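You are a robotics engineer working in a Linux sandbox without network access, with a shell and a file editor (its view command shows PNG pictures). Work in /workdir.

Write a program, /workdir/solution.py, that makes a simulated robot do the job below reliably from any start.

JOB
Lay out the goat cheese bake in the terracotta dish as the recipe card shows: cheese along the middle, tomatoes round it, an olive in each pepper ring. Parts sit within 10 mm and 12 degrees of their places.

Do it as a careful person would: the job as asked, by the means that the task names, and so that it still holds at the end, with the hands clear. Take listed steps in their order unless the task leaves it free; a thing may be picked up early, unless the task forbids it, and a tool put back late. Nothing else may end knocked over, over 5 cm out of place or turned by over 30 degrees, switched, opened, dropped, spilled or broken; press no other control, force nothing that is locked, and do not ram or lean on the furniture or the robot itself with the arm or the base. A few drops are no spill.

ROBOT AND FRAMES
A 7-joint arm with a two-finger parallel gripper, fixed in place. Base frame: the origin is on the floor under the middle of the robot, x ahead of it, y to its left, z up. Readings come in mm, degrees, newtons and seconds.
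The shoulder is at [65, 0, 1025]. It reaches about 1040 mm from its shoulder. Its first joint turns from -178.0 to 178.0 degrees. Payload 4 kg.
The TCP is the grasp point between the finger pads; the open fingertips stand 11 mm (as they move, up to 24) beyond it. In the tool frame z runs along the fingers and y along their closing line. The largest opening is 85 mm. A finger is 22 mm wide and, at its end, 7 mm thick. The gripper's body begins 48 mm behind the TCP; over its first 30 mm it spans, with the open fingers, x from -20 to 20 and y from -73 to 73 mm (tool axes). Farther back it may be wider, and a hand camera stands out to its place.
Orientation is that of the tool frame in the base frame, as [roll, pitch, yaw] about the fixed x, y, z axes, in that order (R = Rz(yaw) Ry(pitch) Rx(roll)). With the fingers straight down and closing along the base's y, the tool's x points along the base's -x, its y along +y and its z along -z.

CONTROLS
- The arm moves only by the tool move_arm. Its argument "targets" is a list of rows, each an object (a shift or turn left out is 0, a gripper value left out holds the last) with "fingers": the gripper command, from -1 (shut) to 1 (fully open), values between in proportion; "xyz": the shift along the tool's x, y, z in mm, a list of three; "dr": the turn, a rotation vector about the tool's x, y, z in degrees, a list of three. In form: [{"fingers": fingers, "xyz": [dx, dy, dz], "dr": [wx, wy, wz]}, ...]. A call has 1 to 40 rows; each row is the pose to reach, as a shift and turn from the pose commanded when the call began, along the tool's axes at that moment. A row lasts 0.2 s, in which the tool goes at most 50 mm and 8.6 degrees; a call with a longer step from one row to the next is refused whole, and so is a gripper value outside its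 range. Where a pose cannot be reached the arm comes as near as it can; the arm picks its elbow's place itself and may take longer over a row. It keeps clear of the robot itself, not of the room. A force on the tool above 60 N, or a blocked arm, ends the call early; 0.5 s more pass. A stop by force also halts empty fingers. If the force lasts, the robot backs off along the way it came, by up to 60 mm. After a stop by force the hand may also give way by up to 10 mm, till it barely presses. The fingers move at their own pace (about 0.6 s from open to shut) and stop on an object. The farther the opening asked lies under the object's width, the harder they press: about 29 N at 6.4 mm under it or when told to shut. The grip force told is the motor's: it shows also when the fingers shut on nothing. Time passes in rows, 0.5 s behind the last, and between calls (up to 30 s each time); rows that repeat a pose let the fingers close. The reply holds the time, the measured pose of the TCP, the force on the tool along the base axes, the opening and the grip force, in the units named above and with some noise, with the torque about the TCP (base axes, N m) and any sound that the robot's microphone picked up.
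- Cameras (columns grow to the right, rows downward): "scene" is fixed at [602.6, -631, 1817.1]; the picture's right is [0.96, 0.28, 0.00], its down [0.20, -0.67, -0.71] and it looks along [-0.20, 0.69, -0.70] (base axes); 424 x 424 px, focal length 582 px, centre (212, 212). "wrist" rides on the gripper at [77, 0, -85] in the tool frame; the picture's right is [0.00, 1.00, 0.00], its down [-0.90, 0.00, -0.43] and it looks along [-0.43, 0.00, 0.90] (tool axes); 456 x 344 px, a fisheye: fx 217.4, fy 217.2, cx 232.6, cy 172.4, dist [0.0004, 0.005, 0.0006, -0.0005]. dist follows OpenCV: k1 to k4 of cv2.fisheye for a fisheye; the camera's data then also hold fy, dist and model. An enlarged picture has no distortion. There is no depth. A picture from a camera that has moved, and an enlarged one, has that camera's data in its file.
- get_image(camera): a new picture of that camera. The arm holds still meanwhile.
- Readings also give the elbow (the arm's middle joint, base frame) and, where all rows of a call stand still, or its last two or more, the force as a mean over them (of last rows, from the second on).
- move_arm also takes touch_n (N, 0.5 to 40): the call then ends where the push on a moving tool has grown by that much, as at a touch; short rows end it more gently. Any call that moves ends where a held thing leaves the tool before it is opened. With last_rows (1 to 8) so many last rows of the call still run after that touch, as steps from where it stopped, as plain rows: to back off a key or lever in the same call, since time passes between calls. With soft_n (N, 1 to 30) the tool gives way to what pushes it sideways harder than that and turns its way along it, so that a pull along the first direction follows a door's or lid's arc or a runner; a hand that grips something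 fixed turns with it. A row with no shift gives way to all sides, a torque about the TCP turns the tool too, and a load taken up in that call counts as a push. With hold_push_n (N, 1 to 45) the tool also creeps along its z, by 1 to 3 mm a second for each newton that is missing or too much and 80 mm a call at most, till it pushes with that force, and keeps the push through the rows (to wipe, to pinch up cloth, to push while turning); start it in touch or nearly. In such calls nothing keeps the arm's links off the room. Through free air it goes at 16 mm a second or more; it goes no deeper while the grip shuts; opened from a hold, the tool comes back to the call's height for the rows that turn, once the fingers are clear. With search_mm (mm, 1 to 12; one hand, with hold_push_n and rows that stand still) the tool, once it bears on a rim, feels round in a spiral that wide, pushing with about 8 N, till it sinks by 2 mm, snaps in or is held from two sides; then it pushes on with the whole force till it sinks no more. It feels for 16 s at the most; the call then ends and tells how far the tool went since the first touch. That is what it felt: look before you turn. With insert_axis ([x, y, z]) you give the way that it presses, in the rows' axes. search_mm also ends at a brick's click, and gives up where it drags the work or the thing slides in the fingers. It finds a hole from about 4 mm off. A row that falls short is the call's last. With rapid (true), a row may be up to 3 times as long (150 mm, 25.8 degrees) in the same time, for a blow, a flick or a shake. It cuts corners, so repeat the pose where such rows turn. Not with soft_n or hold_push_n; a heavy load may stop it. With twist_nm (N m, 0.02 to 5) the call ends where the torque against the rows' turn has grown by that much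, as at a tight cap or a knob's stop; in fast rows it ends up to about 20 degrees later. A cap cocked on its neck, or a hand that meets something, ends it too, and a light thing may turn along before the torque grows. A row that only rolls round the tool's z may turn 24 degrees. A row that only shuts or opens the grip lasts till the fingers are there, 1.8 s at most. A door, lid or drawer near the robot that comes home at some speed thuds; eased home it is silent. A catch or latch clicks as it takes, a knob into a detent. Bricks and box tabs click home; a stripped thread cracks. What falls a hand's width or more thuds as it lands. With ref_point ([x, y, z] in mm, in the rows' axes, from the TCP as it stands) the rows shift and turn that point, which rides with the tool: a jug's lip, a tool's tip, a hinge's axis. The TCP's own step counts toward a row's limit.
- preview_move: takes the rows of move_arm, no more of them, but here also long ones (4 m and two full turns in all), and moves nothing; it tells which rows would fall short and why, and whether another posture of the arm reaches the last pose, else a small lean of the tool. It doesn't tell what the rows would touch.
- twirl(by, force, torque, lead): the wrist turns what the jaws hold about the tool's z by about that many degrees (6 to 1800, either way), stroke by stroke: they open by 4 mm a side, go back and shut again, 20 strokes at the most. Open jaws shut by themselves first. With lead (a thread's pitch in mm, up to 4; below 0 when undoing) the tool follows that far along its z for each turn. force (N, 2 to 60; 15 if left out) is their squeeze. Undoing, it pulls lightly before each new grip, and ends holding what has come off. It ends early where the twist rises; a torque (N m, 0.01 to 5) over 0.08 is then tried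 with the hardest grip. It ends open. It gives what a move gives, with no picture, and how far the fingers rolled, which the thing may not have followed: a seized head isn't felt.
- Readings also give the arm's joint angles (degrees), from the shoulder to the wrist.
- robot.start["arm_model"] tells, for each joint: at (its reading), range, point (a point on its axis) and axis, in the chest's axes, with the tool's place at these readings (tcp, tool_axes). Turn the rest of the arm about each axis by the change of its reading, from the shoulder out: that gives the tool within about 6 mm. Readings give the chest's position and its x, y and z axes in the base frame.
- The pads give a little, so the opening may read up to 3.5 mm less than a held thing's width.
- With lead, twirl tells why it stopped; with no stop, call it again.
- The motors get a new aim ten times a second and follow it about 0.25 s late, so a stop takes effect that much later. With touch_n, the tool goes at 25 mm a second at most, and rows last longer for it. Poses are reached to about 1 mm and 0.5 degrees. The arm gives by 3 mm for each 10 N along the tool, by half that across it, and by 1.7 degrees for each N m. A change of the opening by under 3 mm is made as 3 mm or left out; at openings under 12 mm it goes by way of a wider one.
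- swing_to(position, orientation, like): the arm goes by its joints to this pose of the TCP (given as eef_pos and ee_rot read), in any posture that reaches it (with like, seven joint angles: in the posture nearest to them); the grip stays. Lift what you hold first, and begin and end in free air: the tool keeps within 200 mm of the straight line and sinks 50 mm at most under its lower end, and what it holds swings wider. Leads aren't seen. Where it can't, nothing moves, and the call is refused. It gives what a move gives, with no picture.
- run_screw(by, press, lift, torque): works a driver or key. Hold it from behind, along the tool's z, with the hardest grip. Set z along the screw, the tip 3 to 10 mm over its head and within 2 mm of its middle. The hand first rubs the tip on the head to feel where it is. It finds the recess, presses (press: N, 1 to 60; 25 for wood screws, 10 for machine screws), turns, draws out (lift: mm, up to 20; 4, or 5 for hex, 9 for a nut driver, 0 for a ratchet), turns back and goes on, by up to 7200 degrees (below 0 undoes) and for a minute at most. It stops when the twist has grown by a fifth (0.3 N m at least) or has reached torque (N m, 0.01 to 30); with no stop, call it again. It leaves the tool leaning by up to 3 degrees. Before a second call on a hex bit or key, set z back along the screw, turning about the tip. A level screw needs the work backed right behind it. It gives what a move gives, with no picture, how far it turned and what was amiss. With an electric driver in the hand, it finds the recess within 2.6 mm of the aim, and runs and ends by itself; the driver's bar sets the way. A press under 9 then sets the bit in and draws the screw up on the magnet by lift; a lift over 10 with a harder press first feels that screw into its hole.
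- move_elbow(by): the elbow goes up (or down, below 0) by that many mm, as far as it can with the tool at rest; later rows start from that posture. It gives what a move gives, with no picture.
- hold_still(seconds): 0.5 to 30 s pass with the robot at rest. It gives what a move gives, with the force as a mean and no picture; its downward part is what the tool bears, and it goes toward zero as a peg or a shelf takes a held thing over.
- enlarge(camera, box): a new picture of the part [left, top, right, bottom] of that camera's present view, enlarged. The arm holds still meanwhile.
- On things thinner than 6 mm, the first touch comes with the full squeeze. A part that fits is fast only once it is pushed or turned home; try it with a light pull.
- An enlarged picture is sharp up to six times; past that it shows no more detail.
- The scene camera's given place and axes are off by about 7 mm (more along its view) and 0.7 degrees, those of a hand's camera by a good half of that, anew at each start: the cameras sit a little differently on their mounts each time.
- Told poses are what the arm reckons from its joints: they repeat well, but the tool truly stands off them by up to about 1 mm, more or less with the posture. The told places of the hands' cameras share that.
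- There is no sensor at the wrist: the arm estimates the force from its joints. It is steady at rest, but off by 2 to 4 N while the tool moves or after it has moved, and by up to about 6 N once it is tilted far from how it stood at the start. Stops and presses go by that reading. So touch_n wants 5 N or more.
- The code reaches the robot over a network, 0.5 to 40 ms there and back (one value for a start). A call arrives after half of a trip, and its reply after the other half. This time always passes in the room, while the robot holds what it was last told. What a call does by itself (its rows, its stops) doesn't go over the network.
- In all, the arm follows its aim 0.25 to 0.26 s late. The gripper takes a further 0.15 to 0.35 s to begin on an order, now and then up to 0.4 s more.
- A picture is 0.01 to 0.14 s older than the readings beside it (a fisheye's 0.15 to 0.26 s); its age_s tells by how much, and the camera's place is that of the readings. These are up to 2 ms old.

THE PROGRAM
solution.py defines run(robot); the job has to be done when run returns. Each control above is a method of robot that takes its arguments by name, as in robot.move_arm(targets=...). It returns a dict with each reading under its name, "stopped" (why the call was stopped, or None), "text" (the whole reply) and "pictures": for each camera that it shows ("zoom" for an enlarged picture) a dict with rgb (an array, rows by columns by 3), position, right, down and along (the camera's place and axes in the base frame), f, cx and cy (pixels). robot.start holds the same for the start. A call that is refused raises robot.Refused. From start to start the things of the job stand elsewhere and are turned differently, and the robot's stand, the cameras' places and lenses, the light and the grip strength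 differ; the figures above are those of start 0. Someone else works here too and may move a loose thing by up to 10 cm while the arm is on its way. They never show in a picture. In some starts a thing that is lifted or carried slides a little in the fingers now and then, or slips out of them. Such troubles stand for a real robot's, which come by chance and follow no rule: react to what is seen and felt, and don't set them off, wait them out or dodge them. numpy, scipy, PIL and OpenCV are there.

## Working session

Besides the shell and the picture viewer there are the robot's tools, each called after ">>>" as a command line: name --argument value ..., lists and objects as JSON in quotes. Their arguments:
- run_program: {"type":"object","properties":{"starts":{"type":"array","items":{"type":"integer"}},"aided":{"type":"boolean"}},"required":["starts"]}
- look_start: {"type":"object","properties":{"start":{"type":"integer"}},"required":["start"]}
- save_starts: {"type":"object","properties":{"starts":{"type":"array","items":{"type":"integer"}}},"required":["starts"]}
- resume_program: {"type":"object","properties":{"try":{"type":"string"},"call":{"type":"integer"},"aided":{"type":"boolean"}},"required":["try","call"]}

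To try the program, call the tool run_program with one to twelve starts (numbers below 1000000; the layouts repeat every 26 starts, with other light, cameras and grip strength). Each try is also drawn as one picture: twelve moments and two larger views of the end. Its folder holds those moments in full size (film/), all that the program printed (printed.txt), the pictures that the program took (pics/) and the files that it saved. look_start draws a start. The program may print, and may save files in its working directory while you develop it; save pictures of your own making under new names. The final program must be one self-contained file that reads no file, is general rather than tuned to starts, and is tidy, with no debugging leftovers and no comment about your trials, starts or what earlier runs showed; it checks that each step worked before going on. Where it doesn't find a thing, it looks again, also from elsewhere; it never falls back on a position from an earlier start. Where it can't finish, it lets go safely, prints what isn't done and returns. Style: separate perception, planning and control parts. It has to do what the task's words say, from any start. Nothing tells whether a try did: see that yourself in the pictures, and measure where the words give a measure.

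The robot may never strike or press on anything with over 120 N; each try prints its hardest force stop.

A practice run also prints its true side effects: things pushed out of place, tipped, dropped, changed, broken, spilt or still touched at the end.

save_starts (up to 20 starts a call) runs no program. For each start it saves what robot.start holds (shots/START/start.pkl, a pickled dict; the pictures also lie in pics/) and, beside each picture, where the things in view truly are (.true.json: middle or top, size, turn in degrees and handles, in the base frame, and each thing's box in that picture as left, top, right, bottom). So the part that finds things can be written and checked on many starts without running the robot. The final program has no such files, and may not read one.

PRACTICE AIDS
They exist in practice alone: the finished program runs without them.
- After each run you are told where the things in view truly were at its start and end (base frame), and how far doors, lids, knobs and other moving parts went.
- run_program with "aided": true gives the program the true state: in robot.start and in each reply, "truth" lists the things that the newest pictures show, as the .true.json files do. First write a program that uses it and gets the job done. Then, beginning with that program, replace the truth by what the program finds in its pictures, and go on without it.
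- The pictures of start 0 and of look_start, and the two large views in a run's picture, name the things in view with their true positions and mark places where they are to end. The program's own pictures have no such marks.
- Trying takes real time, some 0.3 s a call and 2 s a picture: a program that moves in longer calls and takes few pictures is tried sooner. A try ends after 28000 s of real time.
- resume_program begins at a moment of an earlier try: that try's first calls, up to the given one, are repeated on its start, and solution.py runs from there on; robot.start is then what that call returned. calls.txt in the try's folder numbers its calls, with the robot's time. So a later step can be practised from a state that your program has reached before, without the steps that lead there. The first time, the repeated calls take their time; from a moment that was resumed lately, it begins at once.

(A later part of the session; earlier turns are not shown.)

```bash
cd /workdir; cat src/d_planning.py src/e_control.py
```

```text
# ======================================================================================
# Planning
# ======================================================================================

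@dataclass(frozen=True)
class Place:
    """Where the recipe wants a part, in the dish's frame, and the place that it lies on."""
    kind: str
    x: float
    y: float
    yaw: float = 0.0
    on: "Place" = None

    @property
    def frame(self):
        floor = CHEESE_TOP_Z if self.on else SAUCE_Z
        return Frame.level(self.x, self.y, floor - TABLE_Z + SIZE[self.kind][2] / 2, self.yaw)

    @property
    def stack(self):
        """This place and those under it."""
        return [self] + (self.on.stack if self.on else [])

    def error(self, frame):
        """How far a part with this frame in the dish is off: in mm and in degrees."""
        twist = 0 if self.kind in ROUND else wrap(frame.yaw - self.yaw, 180)
        return np.linalg.norm(frame.origin - self.frame.origin), max(abs(twist), frame.tilt)

    def __str__(self):
        return f"{self.kind} at ({self.x:.0f}, {self.y:.0f}) in the dish"


def recipe():
    """The card's steps in their order: cheese, tomatoes on either side, rings, olives."""
    cheeses = [Place(CHEESE, x, 0) for x in (-60, 0, 60)]
    tomatoes = [Place(TOMATO, x, side * y, side * yaw) for side in (1, -1)
                for x, y, yaw in ((-74, 51, 16.5), (74, 51, -16.5), (0, 61, 0))]
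    rings = [Place(RING, cheese.x, 0, on=cheese) for cheese in cheeses]
    olives = [Place(OLIVE, ring.x, 0, on=ring) for ring in rings]
    return cheeses + tomatoes + rings + olives


class Trouble(Exception):
    """A step did not work out."""


WRIST_BACK = 309.5
LEAST_STRETCH, MOST_STRETCH, MOST_TWIST = 280.0, 722.0, 138.0
WIDE_OPEN = 85.0
APPROACH = 55.0
CARRY_Z = RIM_Z + 20
VIEW_DISTANCE = {CHEESE: 240.0, TOMATO: 240.0, RING: 240.0, OLIVE: 175.0}
FINGERS_DOWN = np.diag([1.0, -1.0, -1.0])


def pointing(yaw, lean):
    """Tool axes: fingers down at this yaw, then leaned by this rotation vector."""
    return turn(lean) @ turn(UP * yaw) @ FINGERS_DOWN


def yaw_and_lean(axes):
    lean = tilt_to(-axes[:, 2])
    return bearing(turn(-lean) @ axes[:, 0]), lean


def wrist(tool):
    """The wrist as seen from the shoulder."""
    return tool.outer([0, 0, -WRIST_BACK]) - SHOULDER


def twist(tool):
    """About how far the last joint is turned for this pose."""
    return wrap(yaw_and_lean(tool.axes)[0] - bearing(wrist(tool)))


def reach_margin(tool):
    stretch = np.linalg.norm(wrist(tool))
    return min(stretch - LEAST_STRETCH, MOST_STRETCH - stretch)


def backed(tool, distance):
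    return tool.shifted(-distance * tool.axes[:, 2])


@cache
def hand_points(opening):
    """Points on the fingers, the gripper's body and the camera, in the tool frame."""
    fingers = [(x, side * (opening / 2 + share * finger_thickness(behind)), fingertip(opening) - behind)
               for behind, x, side, share in grid([0, 2.5, 5, 7, 9, 14, 20, 27, 35, 50],
                                                  [-11, -5.5, 0, 5.5, 11], [-1, 1], [0, 1])]
    return np.r_[fingers, grid([-20, 20], np.linspace(-73, 73, 7), [-48, -78]),
                 grid([55, 110], [-30, 0, 30], [-65, -160]), 50 * SPOKES[::4] - 180 * UP]


@dataclass(frozen=True, eq=False)
class Surroundings:
    """What the hand has to keep clear of. `loose` parts are known only roughly; `shunned`
    are tool poses in which a grip has failed."""
    card: Frame
    dish: Frame = None
    board: Frame = None
    placed: tuple = ()
    loose: tuple = ()
    shunned: tuple = ()

    def card_room(self, tool):
        return card_distance(self.card, tool.outer(hand_points(WIDE_OPEN))).min()

    def room(self, points):
        """The least distance of these points from anything. Heights are known well, so
        room above a flat top counts fourfold."""
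        def above(level):
            return 4 * (points[:, 2] - level)

        rim = rim_distance(self.dish, points)
        wall = np.interp(points[:, 2], [SAUCE_Z, RIM_Z], [-10, -5]) - rim
        gaps = [above(TABLE_Z), card_distance(self.card, points) - 12,
                np.maximum.reduce([rim, points[:, 2] - RIM_Z, np.minimum(wall, above(SAUCE_Z))])]
        if self.board:
            gaps.append(np.maximum(board_distance(self.board, points) - 1, above(BOARD_Z)))
        for part in self.placed + self.loose:
            local, half = part.frame.inner(points), np.array(SIZE[part.kind]) / 2
            if part in self.loose:
                half = np.array([half[0], half[0], half[2] + 4])
            if part.kind in ROUND:
                gap = np.maximum(np.hypot(*local.T[:2]) - half[0], 4 * (local[:, 2] - half[2]))
            else:
                gap = np.linalg.norm(local, axis=1) * (1 - 1 / np.linalg.norm(local / half, 2.3, axis=1))
            gaps.append(np.maximum(gap, -2) if part in self.loose else gap)
        return np.min(gaps)

    def failures(self, tool):
        """How often a grip much like this one has failed."""
        return sum(np.linalg.norm(tool.origin - other.origin) < 4
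                   and abs(tool.axes[:, 1] @ other.axes[:, 1]) > 0.95 for other in self.shunned)


@dataclass(frozen=True, eq=False)
class Grip:
    """A way to hold a part: the tool's frame in the part's frame, and the width held."""
    tool: Frame
    width: float
    cost: float


@dataclass(frozen=True, eq=False)
class Transfer:
    """A plan for one part: where and how wide the hand takes it and where it lets go."""
    part: Part = None
    grip: Grip = None
    pick: Frame = None
    put: Frame = None
    opening: float = 0.0
    cost: float = np.inf

    @property
    def result(self):
        return Part(self.part.kind, self.put @ self.grip.tool.inverse())

    @property
    def is_nudge(self):
        move = self.pick.inverse() @ self.put
        return np.linalg.norm(move.origin) < 14 and np.linalg.norm(turn_vector(move.axes)) < 35


# The choices for a grip, each with its cost: the closing line's angle to the part's long
# axis, the fingertips' height above its underside, and its place across the pads.
HOLDS = {CHEESE: ({90: 0}, {5: 0, 9: 1, 13: 3}, {0: 0}),
         RING: ({90: 0}, {2: 0, 4: 1.5, 6: 4}, {0: 0}),
         TOMATO: ({90: 0, 270: 0}, {7: 0.5, 9: 0, 11: 2}, {0: 0}),
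         OLIVE: ({90: 0}, {5.5: 0, 10.5: 9}, {0: 0, -5: 1.5, 5: 1.5})}
# Grips that free an olive from a tight spot, but may turn it.
SKEW_ANGLES = {angle: abs(angle - 90) / 15 for angle in range(0, 180, 15)}
RELEASE_GAP = 2.0
LEAST_ROOM = -4.0
DETOUR_COST = 6.0


@cache
def grips(kind, skew):
    """The ways to hold a part, the cheapest first."""
    length, breadth, height = SIZE[kind]
    angles, heights, sides = HOLDS[kind]
    angles = SKEW_ANGLES if skew and kind == OLIVE else angles
    rolls = [0] if kind in ROUND else [0, -10, 10, -20, 20]
    found = []
    for angle, tips, aside, roll, pitch in product(angles, heights, sides, rolls, range(-32, 33, 8)):
        axes = turn(UP * (angle + 90)) @ FINGERS_DOWN @ turn([roll, 0, 0]) @ turn([0, pitch, 0])
        beyond_middle = (height / 2 - tips - 11 * abs(axes[2, 0])) / abs(axes[2, 2])
        if beyond_middle < (3.5 if kind == TOMATO else -2.5):
            continue
        width = np.linalg.norm(heading(angle) * [length, breadth, 0])
        if kind not in ROUND:
            width *= np.sqrt(1 - (min(0, beyond_middle) / (height / 2)) ** 2)
        cost = angles[angle] + heights[tips] + sides[aside]
        cost += abs(roll) / 2 + abs(pitch) / 8 + max(0, 2 - beyond_middle)
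        found.append(Grip(Frame(axes @ [aside, 0, beyond_middle - fingertip(width)], axes), width, cost))
    return sorted(found, key=lambda grip: grip.cost)


def best_pose(kind, frame, grip, gap, around):
    """The cost and the best tool pose for this grip on a part in this frame, with the
    fingers opening by a gap."""
    hand = np.r_[hand_points(grip.width), hand_points(grip.width + gap)]
    best = np.inf, None
    for yaw in range(0, 360, SYMMETRY[kind]):
        tool = frame @ Frame.level(0, 0, 0, yaw) @ grip.tool
        raised = tool.shifted(UP * (CARRY_Z - TABLE_Z))
        margin = min(reach_margin(pose) for pose in (tool, raised, backed(tool, APPROACH)))
        if margin < 0 or abs(twist(tool)) > MOST_TWIST:
            continue
        cost = (twist(tool) / 110) ** 2 + tool.tilt / 20 + max(0, 20 - margin) / 20
        cost += 8 * around.failures(tool)
        if cost < best[0]:
            room = around.room(tool.outer(hand))
            cost += max(0, 6 - room) ** 2 / 3 if room > LEAST_ROOM else np.inf
            best = min(best, (cost, tool), key=itemgetter(0))
    return best


def plan_transfer(part, goals, around, skew=False):
    """The best way to take a part to one of the goals: pairs of a frame and a cost.
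    The plan's cost is infinite if there is no way."""
    plan = Transfer()
    for grip in grips(part.kind, skew):
        for gap, extra in ((16, 0), (8, 1.5)):
            if grip.cost + extra >= plan.cost:
                break
            pick_cost, pick = best_pose(part.kind, part.frame, grip, gap, around)
            for goal, goal_cost in goals:
                cost = grip.cost + extra + pick_cost + goal_cost
                if cost < plan.cost:
                    put_cost, put = best_pose(part.kind, goal, grip, RELEASE_GAP, around)
                    if cost + put_cost < plan.cost:
                        plan = Transfer(part, grip, pick, put, grip.width + gap, cost + put_cost)
    return plan


def plan_detour(part, spots, goals, around):
    """The best way to lay a part on one of these free spots, so turned that it can be
    taken anew from there to a goal. The plan's cost covers both legs."""
    middle = UP * SIZE[part.kind][2] / 2
    yaws = [0] if part.kind in ROUND else range(0, SYMMETRY[part.kind], 45)
    stops = [Frame.level(*spot + middle, yaw) for spot in spots for yaw in yaws]
    onward = [(stop, DETOUR_COST + plan_transfer(Part(part.kind, stop), goals, around).cost)
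              for stop in stops]
    return plan_transfer(part, sorted(onward, key=itemgetter(1)), around, skew=True)


def plan_view(seat, eye, target, around, turned=0, leaned=0, baseline=0):
    """Tool poses that put the camera, which sits at `seat` on the tool, at `eye` and a
    baseline to the side of it, with the target in view. The tool is twisted and leaned
    outward about as asked; a place out of reach is drawn in."""
    outward = heading(bearing(eye - SHOULDER))
    inward = outward * np.sign(450 - spacing(eye, SHOULDER))
    options = grid(np.arange(0, 400, 20), np.arange(-120, 121, 20), np.arange(-18, 25, 6), [1, -1])
    costs = np.abs(options[:, :3] - [0, turned, leaned]) @ [1 / 2, 1 / 15, 1 / 4]
    for pull, yaw, lean, side in options[np.argsort(costs, kind="stable")]:
        axes = pointing(bearing(outward) + yaw, np.cross(outward, UP) * lean)
        first = Frame(eye + pull * inward - axes @ seat.origin, axes)
        poses = first, first.shifted(side * baseline * axes[:, 1])
        sights = [unit((tool @ seat).inner(target)) for tool in poses]
        if (all(reach_margin(tool) > 0 and abs(twist(tool)) < MOST_TWIST for tool in poses)
                and all(-0.5 < sight[1] < 0.1 and sight[2] > 0.8 for sight in sights)
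                and all(tool.outer(hand_points(WIDE_OPEN))[:, 2].min() > CARRY_Z for tool in poses)
                and all(around.card_room(tool) > 30 for tool in poses)):
            return poses
    raise Trouble("no place to look from")


def straight_path(start, goal, step):
    """Poses on the straight line from start to goal, a step apart at most."""
    move = start.inverse() @ goal
    rotation = turn_vector(move.axes)
    count = int(max(np.linalg.norm(move.origin) / step, np.linalg.norm(rotation) / 6)) + 1
    return [start @ Frame(share * move.origin, turn(share * rotation))
            for share in np.arange(1, count + 1) / count]


def plan_path(start, start_twist, goal, around, step):
    """Poses from start to goal, a step apart at most. The way bends where a straight one
    would leave the arm's reach or come near the card."""
    (yaw, lean), (goal_yaw, goal_lean) = yaw_and_lean(start.axes), yaw_and_lean(goal.axes)
    swing = (bearing(wrist(goal)) + twist(goal)) - (bearing(wrist(start)) + start_twist)
    swing += wrap(goal_yaw - yaw - swing)
    distance = np.linalg.norm(goal.origin - start.origin)
    count = int(1.3 * max(distance / step, (abs(swing) + np.linalg.norm(goal_lean - lean)) / 7.5)) + 1
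    shares = np.arange(1, count + 1) / count
    shares -= 0.2 * np.sin(2 * np.pi * shares) / (2 * np.pi)

    def path(bend):
        for share in shares:
            point = start.origin + share * (goal.origin - start.origin)
            pull = np.clip(450 - spacing(point, SHOULDER), -distance / 4, distance / 4)
            point = point + heading(bearing(point - SHOULDER)) * pull * bend * np.sin(np.pi * share)
            yield Frame(point, pointing(yaw + share * swing, lean + share * (goal_lean - lean)))

    def shortfall(poses):
        return max(max(0, -5 - reach_margin(pose), 25 - around.card_room(pose)) for pose in poses)

    return min((list(path(bend)) for bend in (0, 0.25, 0.5, 0.75, 1)), key=shortfall)


# ======================================================================================
# Control
# ======================================================================================

class Arm:
    """Moves the arm and the fingers, and checks that they did as asked."""
    HOLDING_FORCE = 1.0
    SQUEEZE = {CHEESE: 3.0, RING: 4.6, TOMATO: 5.4, OLIVE: 4.2}  # closing past the width, mm

    def __init__(self, robot):
        self.robot, self.reading = robot, robot.start
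        self.aimed_opening = WIDE_OPEN

    @property
    def pose(self):
        return Frame(np.array(self.reading["eef_pos"], float),
                     Rotation.from_euler("xyz", self.reading["ee_rot"], degrees=True).as_matrix())

    @property
    def opening(self):
        return self.reading["opening"]

    @property
    def holding(self):
        return self.reading["gripper_force"] > self.HOLDING_FORCE

    @property
    def jolted(self):
        """Whether the last move ended early only because the held part gave a little."""
        return self.holding and "left the tool" in (self.reading["stopped"] or "")

    def follow(self, poses, **guard):
        """Pass through the poses. Returns why the arm stopped early, or None."""
        aimed = self.pose
        poses = list(poses)
        while poses:
            batch, poses = poses[:20], poses[20:]
            steps = [aimed.inverse() @ pose for pose in batch + batch[-1:] * (0 if poses else 2)]
            self.reading = self.robot.move_arm(targets=[
                {"xyz": step.origin.tolist(), "dr": turn_vector(step.axes).tolist(),
                 "fingers": self.aimed_opening / 42.5 - 1} for step in steps], **guard)
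            if self.reading["stopped"]:
                return self.reading["stopped"]
            aimed = batch[-1]
        return None

    def slide(self, goal, step=30.0, **guard):
        """Go straight to a pose near by. Returns why the arm stopped early, or None."""
        for _ in range(4):
            stop = self.follow(straight_path(self.pose, goal, step), **guard)
            if not self.jolted:
                break
        return stop

    def rise(self, height):
        if self.pose.origin[2] < height - 2:
            self.slide(self.pose.shifted(UP * (height - self.pose.origin[2])))

    def travel(self, goal, around, step=40.0):
        """Go to a pose through free air, never lower than the lower end."""
        for _ in range(5):
            last_joint = self.reading["joint angles"][6]
            now = last_joint + wrap(twist(self.pose) - last_joint)
            stop = self.follow(plan_path(self.pose, now, goal, around, step))
            if stop and not self.jolted:
                raise Trouble(f"stopped on the way: {stop}")
            self.raise_elbow()
            miss = self.pose.inverse() @ goal
            if np.linalg.norm(miss.origin) < 5 and np.linalg.norm(turn_vector(miss.axes)) < 2:
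                return
        raise Trouble("the arm did not get there")

    def raise_elbow(self):
        """Bring the elbow back up if it has swung aside, where the arm is less exact."""
        line = unit(wrist(self.pose))
        elbow = np.array(self.reading["elbow"]) - SHOULDER
        elbow -= line * (elbow @ line)
        highest = np.linalg.norm(elbow) * np.hypot(*line[:2])
        if elbow[2] < 0.94 * highest:
            self.reading = self.robot.move_elbow(by=float(highest - elbow[2]))

    def feel_to(self, goal, step):
        """Go straight to a pose, stopping at a touch. Returns how far short it ended."""
        self.slide(goal, step, touch_n=7)
        return np.linalg.norm(goal.origin - self.pose.origin)

    def open_to(self, opening):
        """Set the fingers and wait till they have come to rest."""
        self.aimed_opening = float(np.clip(opening, 0, WIDE_OPEN))
        self.follow([self.pose])
        self.reading = self.robot.hold_still(seconds=0.5)

    def grip(self, kind, width):
        """Close in one stroke on a part of about this width, firmly but not so as to bruise
        it. Returns whether the fingers stopped on it."""
        self.open_to(width - self.SQUEEZE[kind])
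        return self.holding and self.opening < width + 3

    def release(self):
        """Open just enough to free what is held, and draw the fingers back from it."""
        for _ in range(3):
            self.open_to(self.opening + RELEASE_GAP + 3.5)
            if not self.holding:
                break
        self.slide(backed(self.pose, 40), 15)


class Camera:
    """Takes pictures with the wrist camera."""

    def __init__(self, arm):
        self.arm = arm
        self.plain = View.of(arm.robot.start["pictures"]["wrist"])
        self.seat = arm.pose.inverse() @ self.plain.eye
        self.mount = Frame.level(0, 0, 0, 0)

    def view(self, reply, name):
        return View.of(reply["pictures"][name], self.arm.pose, self.arm.opening).remounted(self.mount)

    def look(self):
        return self.view(self.arm.robot.get_image(camera="wrist"), "wrist")

    def zoom(self, target, radius):
        """An enlarged picture of what lies within a radius of the target."""
        now = replace(self.plain, eye=self.arm.pose @ self.seat)
        size = np.array(now.tones.shape[1::-1])
        angle = np.arctan(radius / np.linalg.norm(target - now.eye.origin))
        half = min(size.min() // 2 - 1, int(now.picture["f"] * angle))
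        middle = np.clip(now.project(target), half, size - half).astype(int)
        box = np.r_[middle - half, middle + half].tolist()
        return self.view(self.arm.robot.enlarge(camera="wrist", box=box), "zoom")
```

```bash
cd /workdir; cat src/f_job.py; cat dev/shim.py; cat dev/build.py
```

```text
# ======================================================================================
# The job
# ======================================================================================

class Cook:
    """Finds the things, then fills the recipe's places one by one, checking each."""
    FAINT_FIT, SURE_FIT = 0.35, 0.45
    GOOD, FAIR, TOLERABLE = (6.5, 7.5), (8.0, 9.0), (10.0, 12.0)  # mm and degrees off a place
    TRIES = 14
    AWKWARD = 16.0

    def __init__(self, robot):
        self.robot, self.arm = robot, Arm(robot)
        self.camera = Camera(self.arm)
        self.card = self.dish = self.board = self.wood = None
        self.loose = {kind: [] for kind in SIZE}  # parts still to take, as roughly seen
        self.placed = {}  # for each filled place, its part in the dish's frame
        self.vacated = []  # points where parts lay flat before they were taken
        self.shunned = []  # tool poses in which a grip failed
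        self.setbacks = []  # points where loose parts gave trouble
        self.surveys = 0
        self.places = recipe()
        self.tries = dict.fromkeys(self.places, 0)

    def lying_at(self, place):
        return replace(self.placed[place], frame=self.dish @ self.placed[place].frame)

    def note(self, place, part):
        self.placed[place] = replace(part, frame=self.dish.inverse() @ part.frame)

    def around(self, loose=(), without=None):
        """The surroundings, leaving out the part at one place with all that lies on it."""
        placed = [self.lying_at(place) for place in self.placed if without not in place.stack]
        return Surroundings(self.card, self.dish, self.board, tuple(placed), tuple(loose), tuple(self.shunned))

    def in_dish(self, point):
        return rim_distance(self.dish, point) < 0

    def go(self, pose, opening=WIDE_OPEN):
        """Take the empty hand to a pose."""
        self.arm.rise(min(pose.origin[2], CARRY_Z + 50))
        self.arm.aimed_opening = opening
        self.arm.travel(pose, self.around())

    def go_to_view(self, eye, target, **how):
        """Take the camera to a viewpoint. Returns the pose for a second view beside it."""
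        first, second = plan_view(self.camera.seat, eye, target, self.around(), **how)
        self.go(first)
        return second

    def overview(self, spot):
        spot = spot * [1, 1, 0] + TABLE_Z * UP
        self.go_to_view(spot + 450 * UP, spot, leaned=20)
        return self.camera.look()

    def find(self, views, kind, centre, reach):
        """Parts of a kind that are not yet in their places."""
        taken = [part.centre for part in self.around().placed if part.kind == kind]
        return [part for part in find_parts(views, kind, centre, reach, self.card, self.wood)
                if all(spacing(part.centre, other) > 0.6 * SIZE[kind][1] + 8 for other in taken)]

    def remember(self, part, score):
        """Put a part on the list of loose ones; the highest score is taken first."""
        self.forget(part)
        self.loose[part.kind].append(replace(part, score=score))

    def forget(self, part):
        self.loose[part.kind] = [other for other in self.loose[part.kind]
                                 if spacing(other.centre, part.centre) > SIZE[part.kind][1] * 0.8]

    # ---- getting the bearings ----

    def prepare(self):
        picture = self.robot.start["pictures"]["scene"]
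        for _ in range(3):
            self.card = self.card or find_card(View.of(picture))
            picture = picture if self.card else self.robot.get_image(camera="scene")["pictures"]["scene"]
        if self.card is None:
            raise Trouble("the recipe card was not found")
        self.arm.rise(1075)
        self.search_dish()
        self.calibrate()
        self.survey()

    def search_dish(self):
        for back, across in ((-250, 0), (-280, 150), (-280, -150), (-380, 0), (-250, 350), (-250, -350)):
            spot = self.card.outer([back, across, 0])
            view = self.overview(spot)
            self.wood = wood_tone(view, self.card) if self.wood is None else self.wood
            dish = find_dish(view, spot, self.card, self.wood)
            if dish:
                return self.set_dish(dish)
        raise Trouble("the dish was not found")

    def set_dish(self, dish):
        """Of the dish's two ends, +x stays the same one: at first the right or far one."""
        wanted = self.dish.yaw if self.dish else self.card.yaw - 55
        self.dish = Frame.level(*dish.origin, wanted + wrap(dish.yaw - wanted, 180))

    def calibrate(self):
        """Look at the dish's rim from all round, to learn how the camera truly sits."""
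        for _ in range(3):
            middle, views = self.dish.origin + (RIM_Z - TABLE_Z) * UP, []
            for turned, height, ahead, aside in ((-100, 300, 40, 70), (-40, 380, 60, -80), (0, 240, 10, 0),
                                                 (40, 380, 60, 80), (100, 300, 40, -70)):
                offset = turn(UP * (bearing(middle - SHOULDER) + turned)) @ [ahead, aside, height]
                self.go_to_view(middle + offset, middle, turned=turned)
                views.append(self.camera.zoom(middle, 200))
            mount, dish, support = measure_mount(views, self.dish)
            if support > self.SURE_FIT:
                self.camera.mount = self.camera.mount @ mount
                return self.set_dish(dish)
            self.search_dish()
        raise Trouble("the dish's rim could not be measured")

    def survey(self):
        """Look over the table for the board and the parts, each time from other places."""
        middle = self.card.inner(self.dish.origin)[1]
        back, shift = ((-250, 0), (-380, 100), (-130, -100))[self.surveys % 3]
        self.surveys += 1
        views = [self.overview(self.card.outer([back, middle + across + shift, 0]))
                 for across in (330, 0, -220, -440)]
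        board = find_board(views, self.dish.origin, self.card, self.wood)
        self.board = measure_board(views, board) if board else self.board
        self.loose = {kind: self.find(views, kind, self.dish.origin, 760) for kind in SIZE}

    # ---- looking closely ----

    def levels(self, part):
        """The heights of the surfaces that a part may rest on where it is."""
        if self.in_dish(part.centre):
            return [SAUCE_Z, CHEESE_TOP_Z]
        floor = TRAY_Z if part.kind == TOMATO else TABLE_Z
        if self.board is None:
            return [floor, BOARD_Z]
        edge = board_distance(self.board, part.centre)
        if edge < -6:
            return [BOARD_Z]
        return [floor, BOARD_Z] if edge < SIZE[part.kind][0] / 2 + 8 else [floor]

    def measure(self, views, guess, place=None):
        """Fit a part. One that is near its place lies level there."""
        if place:
            home = Part(place.kind, self.dish @ place.frame)
            level = replace(guess, frame=Frame.level(*guess.centre[:2], home.centre[2], 0))
            part = measure_part(views, level, [home.foot], [0])
            if part.score > self.SURE_FIT and spacing(part.centre, home.centre) < 10:
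                return part
        low, high = (SAUCE_Z, RIM_Z) if self.in_dish(guess.centre) else (TABLE_Z, BOARD_Z + 6)
        rises = np.arange(low - 3, high + 4, 3) + SIZE[guess.kind][2] / 2 - guess.centre[2]
        return measure_part(views, guess, self.levels(guess), rises)

    def inspect(self, guess, attempt, place=None):
        """Measure the part at a place or the loose one near a guess, at each attempt from
        other sides. Returns it and its loose neighbours."""
        distance, radius = VIEW_DISTANCE[guess.kind], SIZE[guess.kind][0] / 2 + 25
        for _ in range(3):
            aside = self.go_to_view(guess.centre + distance * UP, guess.centre,
                                    turned=(0, 70, -70)[attempt % 3], baseline=0.42 * distance)
            wide = self.camera.look()
            if place:
                break
            near = self.find([wide], guess.kind, guess.centre, 150)
            if not near:
                raise Trouble(f"no {guess.kind} lies where one was seen")
            before, guess = guess, likeliest(near, guess.centre)
            if spacing(guess.centre, before.centre) < 15:
                break
        views = [self.camera.zoom(guess.centre, radius)]
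        self.go(aside)
        views.append(self.camera.zoom(guess.centre, radius))
        part = self.measure(views, guess, place)
        if part.score < self.SURE_FIT:
            raise Trouble(f"the {guess.kind} could not be made out")
        neighbours = [other for kind in SIZE for other in self.find([wide], kind, part.centre, 130)
                      if other.score > SURE_LIKENESS[kind] and apart(part, other)]
        return part, neighbours

    def setbacks_with(self, part):
        return sum(spacing(point, part.centre) < 25 for point in self.setbacks)

    def locate(self, kind):
        """Measure the likeliest loose part of this kind, sparing those that gave trouble."""
        if not self.loose[kind]:
            self.survey()
        if not self.loose[kind]:
            raise Trouble(f"no {kind} was found")
        guess = max(self.loose[kind], key=lambda part: part.score - self.setbacks_with(part) / 2)
        self.forget(guess)
        try:
            part, neighbours = self.inspect(guess, self.setbacks_with(guess))
        except Trouble:
            self.setbacks.append(guess.centre)
            raise
        self.forget(part)
        return part, neighbours

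    def verify(self, place):
        """Measure the part at a place from near by. If it is not there, it counts as loose."""
        known = self.lying_at(place)
        try:
            part, neighbours = self.inspect(known, max(0, self.tries[place] - 2), place)
        except Trouble:
            self.remember(known, 2)
            del self.placed[place]
            raise
        self.note(place, part)
        return part, neighbours

    def view_dish(self):
        """Measure the dish again, wherever it now stands. Returns two views of its inside."""
        for _ in range(3):
            middle = self.dish.origin + 30 * UP
            aside = self.go_to_view(middle + 270 * UP, middle, leaned=6, baseline=100)
            dish, support = measure_dish([self.camera.zoom(middle, 200)], self.dish)
            shift = spacing(dish.origin, self.dish.origin)
            if support > self.SURE_FIT and shift < 10:
                if shift > 1.5 or abs(wrap(dish.yaw - self.dish.yaw)) > 1:
                    self.set_dish(dish)
                first = self.camera.zoom(middle, 120)
                self.go(aside)
                return [first, self.camera.zoom(middle, 120)]
            self.search_dish()
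        raise Trouble("the dish could not be made out")

    def follow_up(self, views, place):
        """The part at a place as these views of the whole dish show it. The score 0 means
        that they do not show it well, which calls for a closer look."""
        known = self.lying_at(place)
        part = recheck_part(views, known)
        seen = part.score > self.FAINT_FIT
        unmoved = seen and spacing(part.centre, known.centre) < 2.5
        if place.kind == OLIVE:  # too small to be measured from here
            return known if unmoved else replace(known, score=0)
        if place.kind == CHEESE and any(other.on == place for other in self.placed):
            return rested(part, [SAUCE_Z]) if seen else known  # its ring hides most of it
        if unmoved and 0 < 0.8 * known.score < part.score:
            return rested(part, self.levels(part))
        part = self.measure(views, known, place)
        return part if part.score > self.FAINT_FIT else replace(known, score=0)

    def check_dish(self):
        """Check every part that was put in the dish, and look for strays."""
        views = self.view_dish()
        for place in self.placed:
            self.note(place, self.follow_up(views, place))
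        for kind in SIZE:
            for part in self.find(views, kind, self.dish.origin, 180):
                if part.score > SURE_LIKENESS[kind] and self.in_dish(part.centre):
                    self.remember(part, 1.5)

    # ---- moving a part ----

    def goals(self, place):
        """The frames in which a part fills this place, each with a cost."""
        frame = self.dish @ place.frame
        if place.kind == OLIVE:  # the fingers do not fit into the ring, so it is let go just above
            frame = frame.shifted((self.lying_at(place.on).centre - frame.origin) * [1, 1, 0])
            return [(frame.shifted(UP * drop), drop / 2) for drop in (0, 3, 5.7, 8, 11)]
        if place.kind == TOMATO:  # a little farther out, a finger has room beside the cheese
            outward = frame.axes[:, 1] * np.sign(place.y)
            return [(frame.shifted(outward * shift) @ Frame.level(0, 0, 0, yaw), shift / 3 + yaw / 6)
                    for yaw in (0, 180) for shift in (0, 1.5, 3)]
        return [(frame, 0)]

    def free_spots(self, part):
        """A few points near a part where another lay flat before, and the part's own."""
        loose = [other for parts in self.loose.values() for other in parts]
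        spots = [spot for spot in self.vacated if rim_distance(self.dish, spot) > 40
                 and all(spacing(spot, other.centre) > 60 for other in loose)
                 and (self.board is None or abs(board_distance(self.board, spot)) > 25)]
        spots.sort(key=lambda spot: spacing(spot, part.centre))
        return spots[:3] + [np.r_[part.centre[:2], part.foot]] * (part.kind == TOMATO)

    def pick(self, plan):
        arm, part = self.arm, plan.part
        hover = backed(plan.pick, APPROACH)
        self.go(hover.shifted(UP * max(0, CARRY_Z + 25 - hover.origin[2])), plan.opening)
        arm.slide(hover)
        again = recheck_part([self.camera.zoom(part.centre, SIZE[part.kind][0] / 2 + 22)], part)
        if again.score < 0.3 or spacing(again.centre, part.centre) > 3.5:
            raise Trouble(f"the {part.kind} has moved")
        if arm.feel_to(plan.pick, 5) > 2.5 or not arm.grip(part.kind, plan.grip.width):
            self.shunned.append(plan.pick)
            raise Trouble(f"the fingers did not get hold of the {part.kind}")

    def carry(self, plan, goal):
        """Lift the held part and bring it above a pose."""
        arm = self.arm

        def above(pose):
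            foot = Part(plan.part.kind, pose @ plan.grip.tool.inverse()).foot
            return pose.shifted(UP * max(8, CARRY_Z - foot))

        start = arm.pose
        if arm.slide(start.shifted(UP * 8), 4) or arm.slide(above(start), 20) or not arm.holding:
            raise Trouble(f"the {plan.part.kind} slipped out")
        arm.travel(above(goal), self.around(), step=30)
        if not arm.holding:
            raise Trouble(f"the {plan.part.kind} slipped out")

    def set_down(self, plan, goal):
        if self.arm.feel_to(goal.shifted(UP * 0.3), 4) > 14 and self.arm.holding:
            raise Trouble(f"something is in the way of the {plan.part.kind}")
        self.arm.release()

    def transfer(self, plan):
        self.pick(plan)
        if plan.is_nudge:
            self.arm.slide(self.arm.pose.shifted(UP * 1.5))
            self.arm.feel_to(plan.put.shifted(UP * 1.5), 2)
        else:
            self.carry(plan, plan.put)
            if self.in_dish(plan.put.origin) and not dish_stands(self.camera.look(), self.dish):
                raise Trouble("the dish has moved")
        self.set_down(plan, plan.put)

    def recover(self, plan):
        """After a setback: lay a part that is still held back where it was and free the
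        hand. Returns the part as it should now lie, roughly."""
        arm, part = self.arm, plan.part
        if arm.holding and spacing(arm.pose.origin, plan.pick.origin) > 5:
            with suppress(Trouble):
                self.carry(plan, plan.pick)
        if arm.holding:
            arm.feel_to(arm.pose.shifted(UP * (plan.pick.origin[2] - arm.pose.origin[2])), 4)
        under_hand = arm.pose.outer(plan.grip.tool.inverse().origin)
        arm.release()
        if spacing(under_hand, part.centre) < 40:
            return part
        return replace(part, frame=Frame.level(*under_hand[:2], part.centre[2], 0))

    def lose(self, place, part):
        """Note where a part was left on its way to a place."""
        home = (self.dish @ place.frame).origin
        if place in self.placed or spacing(part.centre, home) < 22:
            self.note(place, Part(part.kind, Frame.level(*part.centre[:2], home[2], part.frame.yaw)))
        else:
            self.remember(part, 1.5)
            self.setbacks.append(part.centre)

    def fill(self, place):
        """Bring a part to this place, or set right the one that lies there."""
        if place in self.placed:
            part, neighbours = self.verify(place)
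            if self.settled(place):
                return
        else:
            part, neighbours = self.locate(place.kind)
        goals, around = self.goals(place), self.around(neighbours, without=place)
        plan = direct = plan_transfer(part, goals, around)
        if direct.cost > self.AWKWARD and place not in self.placed:
            detour = plan_detour(part, self.free_spots(part), goals, around)
            plan = detour if detour.cost < direct.cost else direct
        if plan.cost == np.inf:
            if place not in self.placed:
                self.lose(place, part)
            raise Trouble(f"no room or reach to move the {part.kind}")
        try:
            self.transfer(plan)
        except Trouble:
            self.lose(place, self.recover(plan))
            raise
        if plan is not direct:
            self.remember(plan.result, 2)
            return
        if part.frame.tilt < LEVEL and not self.in_dish(part.centre):
            self.vacated.append(np.r_[part.centre[:2], part.foot])
        self.note(place, plan.result)
        self.check_dish()

    # ---- the whole job ----

    def within(self, place, limits):
        part = self.placed.get(place)
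        return bool(part and part.score > 0 and np.all(np.less(place.error(part.frame), limits)))

    def settled(self, place):
        """A part is set right readily while it is the newest, later only if need be."""
        later = self.places[self.places.index(place) + 1:]
        newest = not any(other in self.placed for other in later)
        return self.within(place, self.GOOD if newest and self.tries[place] < 4 else self.FAIR)

    def next_place(self):
        for place in self.places:
            ready = place.on is None or place.on in self.placed
            if ready and not self.settled(place) and self.tries[place] < self.TRIES:
                return place
        return None

    def work(self):
        self.prepare()
        while place := self.next_place():
            self.tries[place] += 1
            try:
                self.fill(place)
            except Trouble as trouble:
                print(f"Trying again: {trouble}.")
                if place not in self.placed and self.tries[place] % 2 == 0:
                    self.survey()
                self.check_dish()

    def withdraw(self):
        """Leave the hand empty and well above the table."""
        if self.arm.holding:
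            self.arm.feel_to(self.arm.pose.shifted(UP * (BOARD_Z - self.arm.pose.origin[2])), 4)
            self.arm.release()
        self.arm.rise(CARRY_Z + 100)

    def undone(self):
        return [place for place in self.places if not self.within(place, self.TOLERABLE)]


def run(robot):
    cook = Cook(robot)
    try:
        cook.work()
    except (Trouble, robot.Refused) as trouble:
        print(f"Stopped: {trouble}.")
    cook.withdraw()
    undone = cook.undone()
    print("Not done: " + "; ".join(map(str, undone)) if undone else "The bake is laid out.")
# ---- development logging (not part of the final program) ----
import pickle as _pickle, time as _time, traceback as _tb
_LOG=[];_TXT=open('trace.txt','w');_STATE={}
_KIND={'goat cheese round':CHEESE,'plum tomato':TOMATO,'pepper ring':RING,'black olive':OLIVE}
def _say(*a): print('%6.1f'%_STATE.get('clock',0),*a,file=_TXT,flush=True)
def _vs(part):
    T=[t for t in _STATE.get('truth') or [] if _KIND.get(t['name'])==part.kind]
    s='%s %s yaw %.0f tilt %.0f sc %.2f'%(part.kind[:6],part.centre.round(1),part.frame.yaw,part.frame.tilt,part.score)
    if T:
        t=min(T,key=lambda t:np.linalg.norm(part.centre-t['centre']))
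        s+=' | err %s dyaw %.0f truetilt %.0f'%((part.centre-t['centre']).round(1),0 if part.kind in ROUND else wrap(part.frame.yaw-t['yaw'],360 if part.kind==TOMATO else 180),t['tilt'])
    return s
def _held(r):
    if r['gripper_force']<1 or not r.get('truth'): return ''
    tool=Frame(np.array(r['eef_pos'],float),Rotation.from_euler('xyz',r['ee_rot'],degrees=True).as_matrix())
    t=min(r['truth'],key=lambda t:np.linalg.norm(tool.inner(t['centre'])-[0,0,15]))
    return 'HELD %s yaw %.0f tilt %.0f'%(tool.inner(t['centre']).round(1),wrap(t['yaw']-tool.yaw),t['tilt'])
class _Robot:
    def __init__(s,r): s._r=r;s.start=r.start;s.Refused=r.Refused;s.n=0
    def __getattr__(s,name):
        f=getattr(s._r,name)
        def call(**kw):
            s.n+=1;r=f(**kw);_STATE['clock']=r.get('clock',_STATE.get('clock',0))
            if r.get('truth'): _STATE['truth']=r['truth']
            if name in('get_image','enlarge'):
                who=[fr.name for fr in _tb.extract_stack() if fr.name in vars(Cook)]
                _LOG.append(dict(n=s.n,tag=who[-1],who=who,cam=list(r['pictures'].values())[-1] if name=='get_image' else r['pictures']['zoom'],truth=r.get('truth'),p=_STATE['cook'].arm.reading['eef_pos'],rot=_STATE['cook'].arm.reading['ee_rot'],op=_STATE['cook'].arm.reading['opening'],box=kw.get('box'),mount=_STATE['cook'].camera.mount.origin.tolist()+turn_vector(_STATE['cook'].camera.mount.axes).tolist()))
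                _say('  #%d pic'%s.n,len(_LOG)-1,who[-1])
            else:
                snd=[l for l in r['text'].split('\n') if 'sound' in l.lower() or 'thud' in l.lower()]
                _say('  #%d'%s.n,name,len(kw.get('targets',[])),'T' if 'touch_n' in kw else '',r['eef_pos'],'F',r['contact_force'],'op %.1f/%.1f'%(r['opening'],_STATE['cook'].arm.aimed_opening),'g',r['gripper_force'],'j7',r['joint angles'][6],(r['stopped'] or '')[:60],*snd,_held(r))
            return r
        return call
def _wrap(name,show):
    f=globals()[name]
    def g(*a,**k):
        r=f(*a,**k);_say(name,show(r,*a));return r
    globals()[name]=g
def _idx(views): return [next((i for i in range(len(_LOG)-1,-1,-1) if _LOG[i]['cam'] is v.picture),None) for v in views]
_FITS=[]
def _fit(name):
    def show(r,views,guess,*_):
        _FITS.append((name,_idx(views),guess.kind,guess.frame.origin,guess.frame.axes,r.frame.origin,r.frame.axes,r.score));return _vs(r)
    _wrap(name,show)
_fit('measure_part');_fit('recheck_part')
def _dish(d):
    T=[t for t in _STATE.get('truth') or [] if 'dish' in t['name']]
    return '%s %.1f'%(d.origin[:2].round(1),d.yaw)+(' | err %s %.1f'%((d.origin-T[0]['centre'])[:2].round(1),wrap(d.yaw-T[0]['yaw'],180)) if T else '')
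_wrap('measure_dish',lambda r,*a:_dish(r[0])+' sup %.2f'%r[1])
_wrap('measure_mount',lambda r,*a:'%s %s '%(r[0].origin.round(1),turn_vector(r[0].axes).round(2))+_dish(r[1])+' sup %.2f'%r[2])
_wrap('find_parts',lambda r,v,k,*a:k+' '+' '.join('(%d,%d)%.2f'%(*p.centre[:2],p.score) for p in r))
_PLANS=[]
def _fr(f): return None if f is None else (f.origin,f.axes)
def _plan(r,part,goals,ar):
    pp=lambda p:(p.kind,_fr(p.frame),p.score)
    _PLANS.append(dict(t=_STATE['clock'],part=pp(part),goals=[(_fr(g),c) for g,c in goals],card=_fr(ar.card),dish=_fr(ar.dish),board=_fr(ar.board),placed=[pp(p) for p in ar.placed],loose=[pp(p) for p in ar.loose],shunned=[_fr(p) for p in ar.shunned]))
    if r.cost==np.inf: return 'NONE'
    return 'w %.1f open %.1f cost %.1f/%.1f pick tilt %.0f tw %.0f put tilt %.0f tw %.0f room %.1f %.1f nb %d%s'%(r.grip.width,r.opening,r.grip.cost,r.cost,r.pick.tilt,twist(r.pick),r.put.tilt,twist(r.put),ar.room(r.pick.outer(hand_points(r.opening))),ar.room(r.put.outer(hand_points(r.grip.width+RELEASE_GAP))),len(ar.loose),' NUDGE'*int(r.is_nudge))
_pt=plan_transfer;_pd=plan_detour
def plan_transfer(*a,**k):
    r=_pt(*a,**k)
    if not _STATE.get('detour'): _say('plan_transfer',_plan(r,*a))
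    return r
def plan_detour(part,spots,goals,ar):
    _STATE['detour']=1;r=_pd(part,spots,goals,ar);_STATE['detour']=0;_say('plan_detour',len(spots),_plan(r,part,goals,ar));return r
_init=Cook.__init__
def _i(s,r): _STATE['cook']=s;_init(s,r)
Cook.__init__=_i
_fill=Cook.fill
def _f(s,place):
    _say('==== FILL',place)
    try: _fill(s,place)
    except Trouble as t: _say('TROUBLE',t);raise
    _say('RESULT',place,np.round(place.error(s.placed[place].frame),1) if place in s.placed else None)
Cook.fill=_f
_run=run
def run(robot):
    np.set_printoptions(suppress=True);t0=_time.process_time()
    try: _run(_Robot(robot))
    finally:
        if _STATE.get('truth'):
            T=_STATE['truth']+robot.get_image(camera='scene')['truth'];T=list({(t['name'],*t['centre']):t for t in T}.values());d=[t for t in T if 'dish' in t['name']][-1];c=_STATE['cook']
            D=Frame.level(*d['centre'][:2],TABLE_Z,c.dish.yaw+wrap(d['yaw']-c.dish.yaw,180));out=[];worst=[0,0]
            for pl in recipe():
                g=D@pl.frame;t=min((t for t in T if _KIND.get(t['name'])==pl.kind),key=lambda t:spacing(t['centre'],g.origin));e=np.linalg.norm(g.origin-t['centre']);a=t['tilt'] if pl.kind in ROUND else abs(wrap(t['yaw']-g.yaw,180))
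                worst=[max(worst[0],e),max(worst[1],a)];out.append('%s%.0f/%.0f%s'%(pl.kind[0],e,a,'r%d'%t['tilt'] if t['tilt']>6 else ''))
            _say('END worst %.1f %.1f :'%tuple(worst),*out)
        _say('cpu',_time.process_time()-t0);c=_STATE['cook']
        _pickle.dump(_LOG,open('log.pkl','wb'));_pickle.dump(dict(fits=_FITS,plans=_PLANS,card=c.card and (c.card.origin,c.card.axes),wood=c.wood),open('fits.pkl','wb'))
import glob,sys
def source(): return ''.join(open(f).read() for f in sorted(glob.glob('/workdir/src/*.py'))).rstrip('\n')+'\n'
if __name__=='__main__':
    s=source()
    for f in sys.argv[1:]: s+='\n\n'+open(f).read()
    open('/workdir/solution.py','w').write(s)
```

View /workdir/start0/pics/000_scene.png

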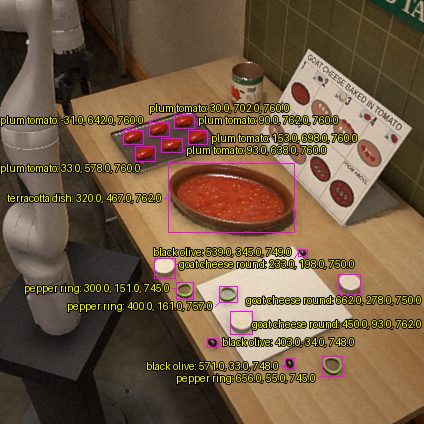

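```bash
cd /workdir; ls; ls dev runs | head -150; cat dev/tr.py dev/S.py dev/olives.py; ls /tmp/*.pkl; cat dev/tomfit.py
```

```text
dev
pics
runs
shots
solution.py
src
start0
trace.txt
view
dev:
S.py
_card.py
build.py
cal.pkl
cal0.py
cal1.py
card.py
card2.py
card3.py
card4.py
card5.py
collect_base.py
collect_run.py
data.py
exp1.py
exp10.py
exp11.py
exp12.py
exp2.py
exp3.py
exp4.py
exp5.py
exp6.py
exp7.py
exp8.py
exp9.py
exp_base.py
grips.py
holds.py
lib.py
mont.py
olives.py
pic.py
rimp.py
rimv.py
shape.py
shim.py
show.py
sol.py
spk.py
src_v1
stats.py
t_cal.py
t_can.py
t_dbg.py
t_find.py
t_fit.py
t_map.py
t_moved.py
t_none.py
t_ol.py
t_ol2.py
t_ol3.py
t_ol4.py
t_oli.py
t_over.py
t_plan.py
t_put.py
t_reach.py
t_rect.py
t_refit.py
t_ring.py
t_ring2.py
t_sil.py
t_zone.py
tile.py
tomfit.py
tr.py

runs:
002_start1
004_start3
005_start3
006_start3
007_start1
007_start12
008_start12
008_start18
008_start19
008_start9
009_start10
009_start14
009_start17
009_start20
009_start22
009_start25
009_start4
009_start5
010_start0
011_start0
012_start0
013_start0
013_start1
013_start15
013_start18
013_start3
013_start7
014_start0
014_start15
014_start7
015_start15
016_start15
017_start15
018_start15
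019_start0
019_start15
019_start18
020_start15
021_start15
022_start15
022_start7
023_start15
023_start26
023_start27
023_start28
023_start29
023_start30
023_start31
023_start32
023_start33
023_start34
024_start15
024_start26
024_start28
025_start0
025_start1
025_start15
025_start18
025_start2
025_start20
025_start3
025_start7
026_start1
027_start1
028_start1
029_start1
030_start1
030_start10
030_start11
030_start12
030_start13
030_start14
030_start16
030_start4
030_start5
030_start6
030_start8
030_start9
import sys,re
d,a,b=sys.argv[1],float(sys.argv[2]),float(sys.argv[3])
for l in open(f'/workdir/runs/{d}/trace.txt'):
    t=float(l.split()[0])
    if a<=t<=b and not re.search(r'find_parts|recheck_part| pic ' if len(sys.argv)<5 else sys.argv[4],l):
        l=re.sub(r'F \[[^,]*, [^,]*, ([^\]]*)\]',r'Fz\1',l);l=re.sub(r' j7 \S+','',l);l=re.sub(r' +',' ',l).replace('move_arm','mv').replace('hold_still 0','hs').replace(', ',' ')
        print(l.rstrip()[:170])
import sys;sys.path.insert(0,'/workdir/dev')
import build,types,pickle,time
open('/workdir/dev/sol.py','w').write(build.source())
from sol import *
import sol
from data import logs
from show import tile
KIND={'goat cheese round':CHEESE,'plum tomato':TOMATO,'pepper ring':RING,'black olive':OLIVE}
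def view(e):
    return View.of(e['cam'],Frame(np.array(e['p'],float),Rotation.from_euler('xyz',e['rot'],degrees=True).as_matrix()),e['op'])
def cardof(L):
    c=L[0]['card'];return Frame.level(c[0],c[1],743,np.degrees(c[2]))
def mount(x): return Frame(np.array(x[:3]),turn(x[3:6]))
np.set_printoptions(linewidth=200,suppress=True)
import sys,re,glob
for d in sorted(glob.glob(sys.argv[1])):
    B=open(d+'/trace.txt').read().split('==== FILL ')[1:]
    for b in B:
        if not b.startswith('olive'): continue
        m=re.findall(r'measure_part olive \[(.*?)\] yaw \S+ tilt \S+ sc (\S+) \| err \[(.*?)\] dyaw (\S+) truetilt (\S+)',b)
        p=re.findall(r'plan_\w+ (?:\d+ )?w (\S+) open (\S+) cost (\S+) pick tilt (\S+).*?room (\S+ \S+)',b)
        h=re.findall(r'op (\S+)/\S+ g (\S+).*HELD \[(.*?)\] yaw (\S+) tilt (\S+)',b)
        r=re.findall(r'(RESULT|TROUBLE) (?:olive at .* dish )?(.*)',b)
        f=lambda x:'op%s g%s [%s] y%d t%s'%(x[0],x[1],' '.join(x[2].split()),(int(x[3])+90)%180-90,x[4])
        z=float(m[0][0].split()[2]) if m else 0
        if z>775 and not p: print('      -> seen',r[0][1] if r else '','dyaw',m[0][3],'tilt',m[0][4]);continue
        print(d[-7:],'z%.0f'%z,'dyaw',m and m[0][3],'plan',p and p[-1][2:4],'|',h and f(h[0]),'>',h and f(h[-1]),r and r[0][0]=='TROUBLE' and r[0][1][:30] or '')
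/tmp/cases_che.pkl
/tmp/cases_oli.pkl
/tmp/cases_pep.pkl
/tmp/cases_tom.pkl
/tmp/tom30.pkl
from t_fit import *
from scipy.optimize import least_squares
LL=logs();data=[]
off={}
for s,L in LL.items():
    es=[]
    for i in range(11):
        E=[e for e in L if e.get('obj')==i and e['tag'] in 'AB'];t=E[0]['thing']
        if KIND[t['name']]!=OLIVE: continue
        V=[view(e).remounted(mount(cal[s])) for e in E];X=np.array(t['centre'])
        es.append(V[0].tool.axes.T@(measure_part(V,Part(OLIVE,Frame.level(*X,0))).centre-X))
    for e in L:
        if e['tag'] in 'AB' and KIND[e['thing']['name']]==TOMATO:
            v=view(e).remounted(mount(cal[s]));t=e['thing'];X=np.array(t['centre'])+[0,0,.4]+v.tool.axes@np.median(es,0)
            data.append((v,Frame.level(*X,t['yaw'])))
x=np.array([9, 15, 18, 19, 17, 13, 7]*2+[63,33.]);x0=x.copy()
def setx(x): sol.SIZE[TOMATO]=(x[14],38.5,x[15]);return skin(TOMATO,x[:7],x[7:14])
for reach in (5,4,3,2,1.5,1.5):
    sk=sol.SKINS[TOMATO]=setx(x);obs=[]
    for v,f in data:
        p,t=outline(TOMATO,f.inner(v.eye.origin));idx=[np.abs(sk-q).sum(1).argmin() for q in p]
        obs.append((idx,Edges.near(v,TOMATO,f.outer(p),t@f.axes.T,reach)))
    def res(x):
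        sk=setx(x);return np.concatenate([e.misses(f.outer(sk[i]))*e.weights for (v,f),(i,e) in zip(data,obs)]+[(x-x0)*.2])
    r=least_squares(res,x,loss='soft_l1',f_scale=.4);x=r.x;print(x.round(1),np.median(abs(r.fun)).round(2))
```

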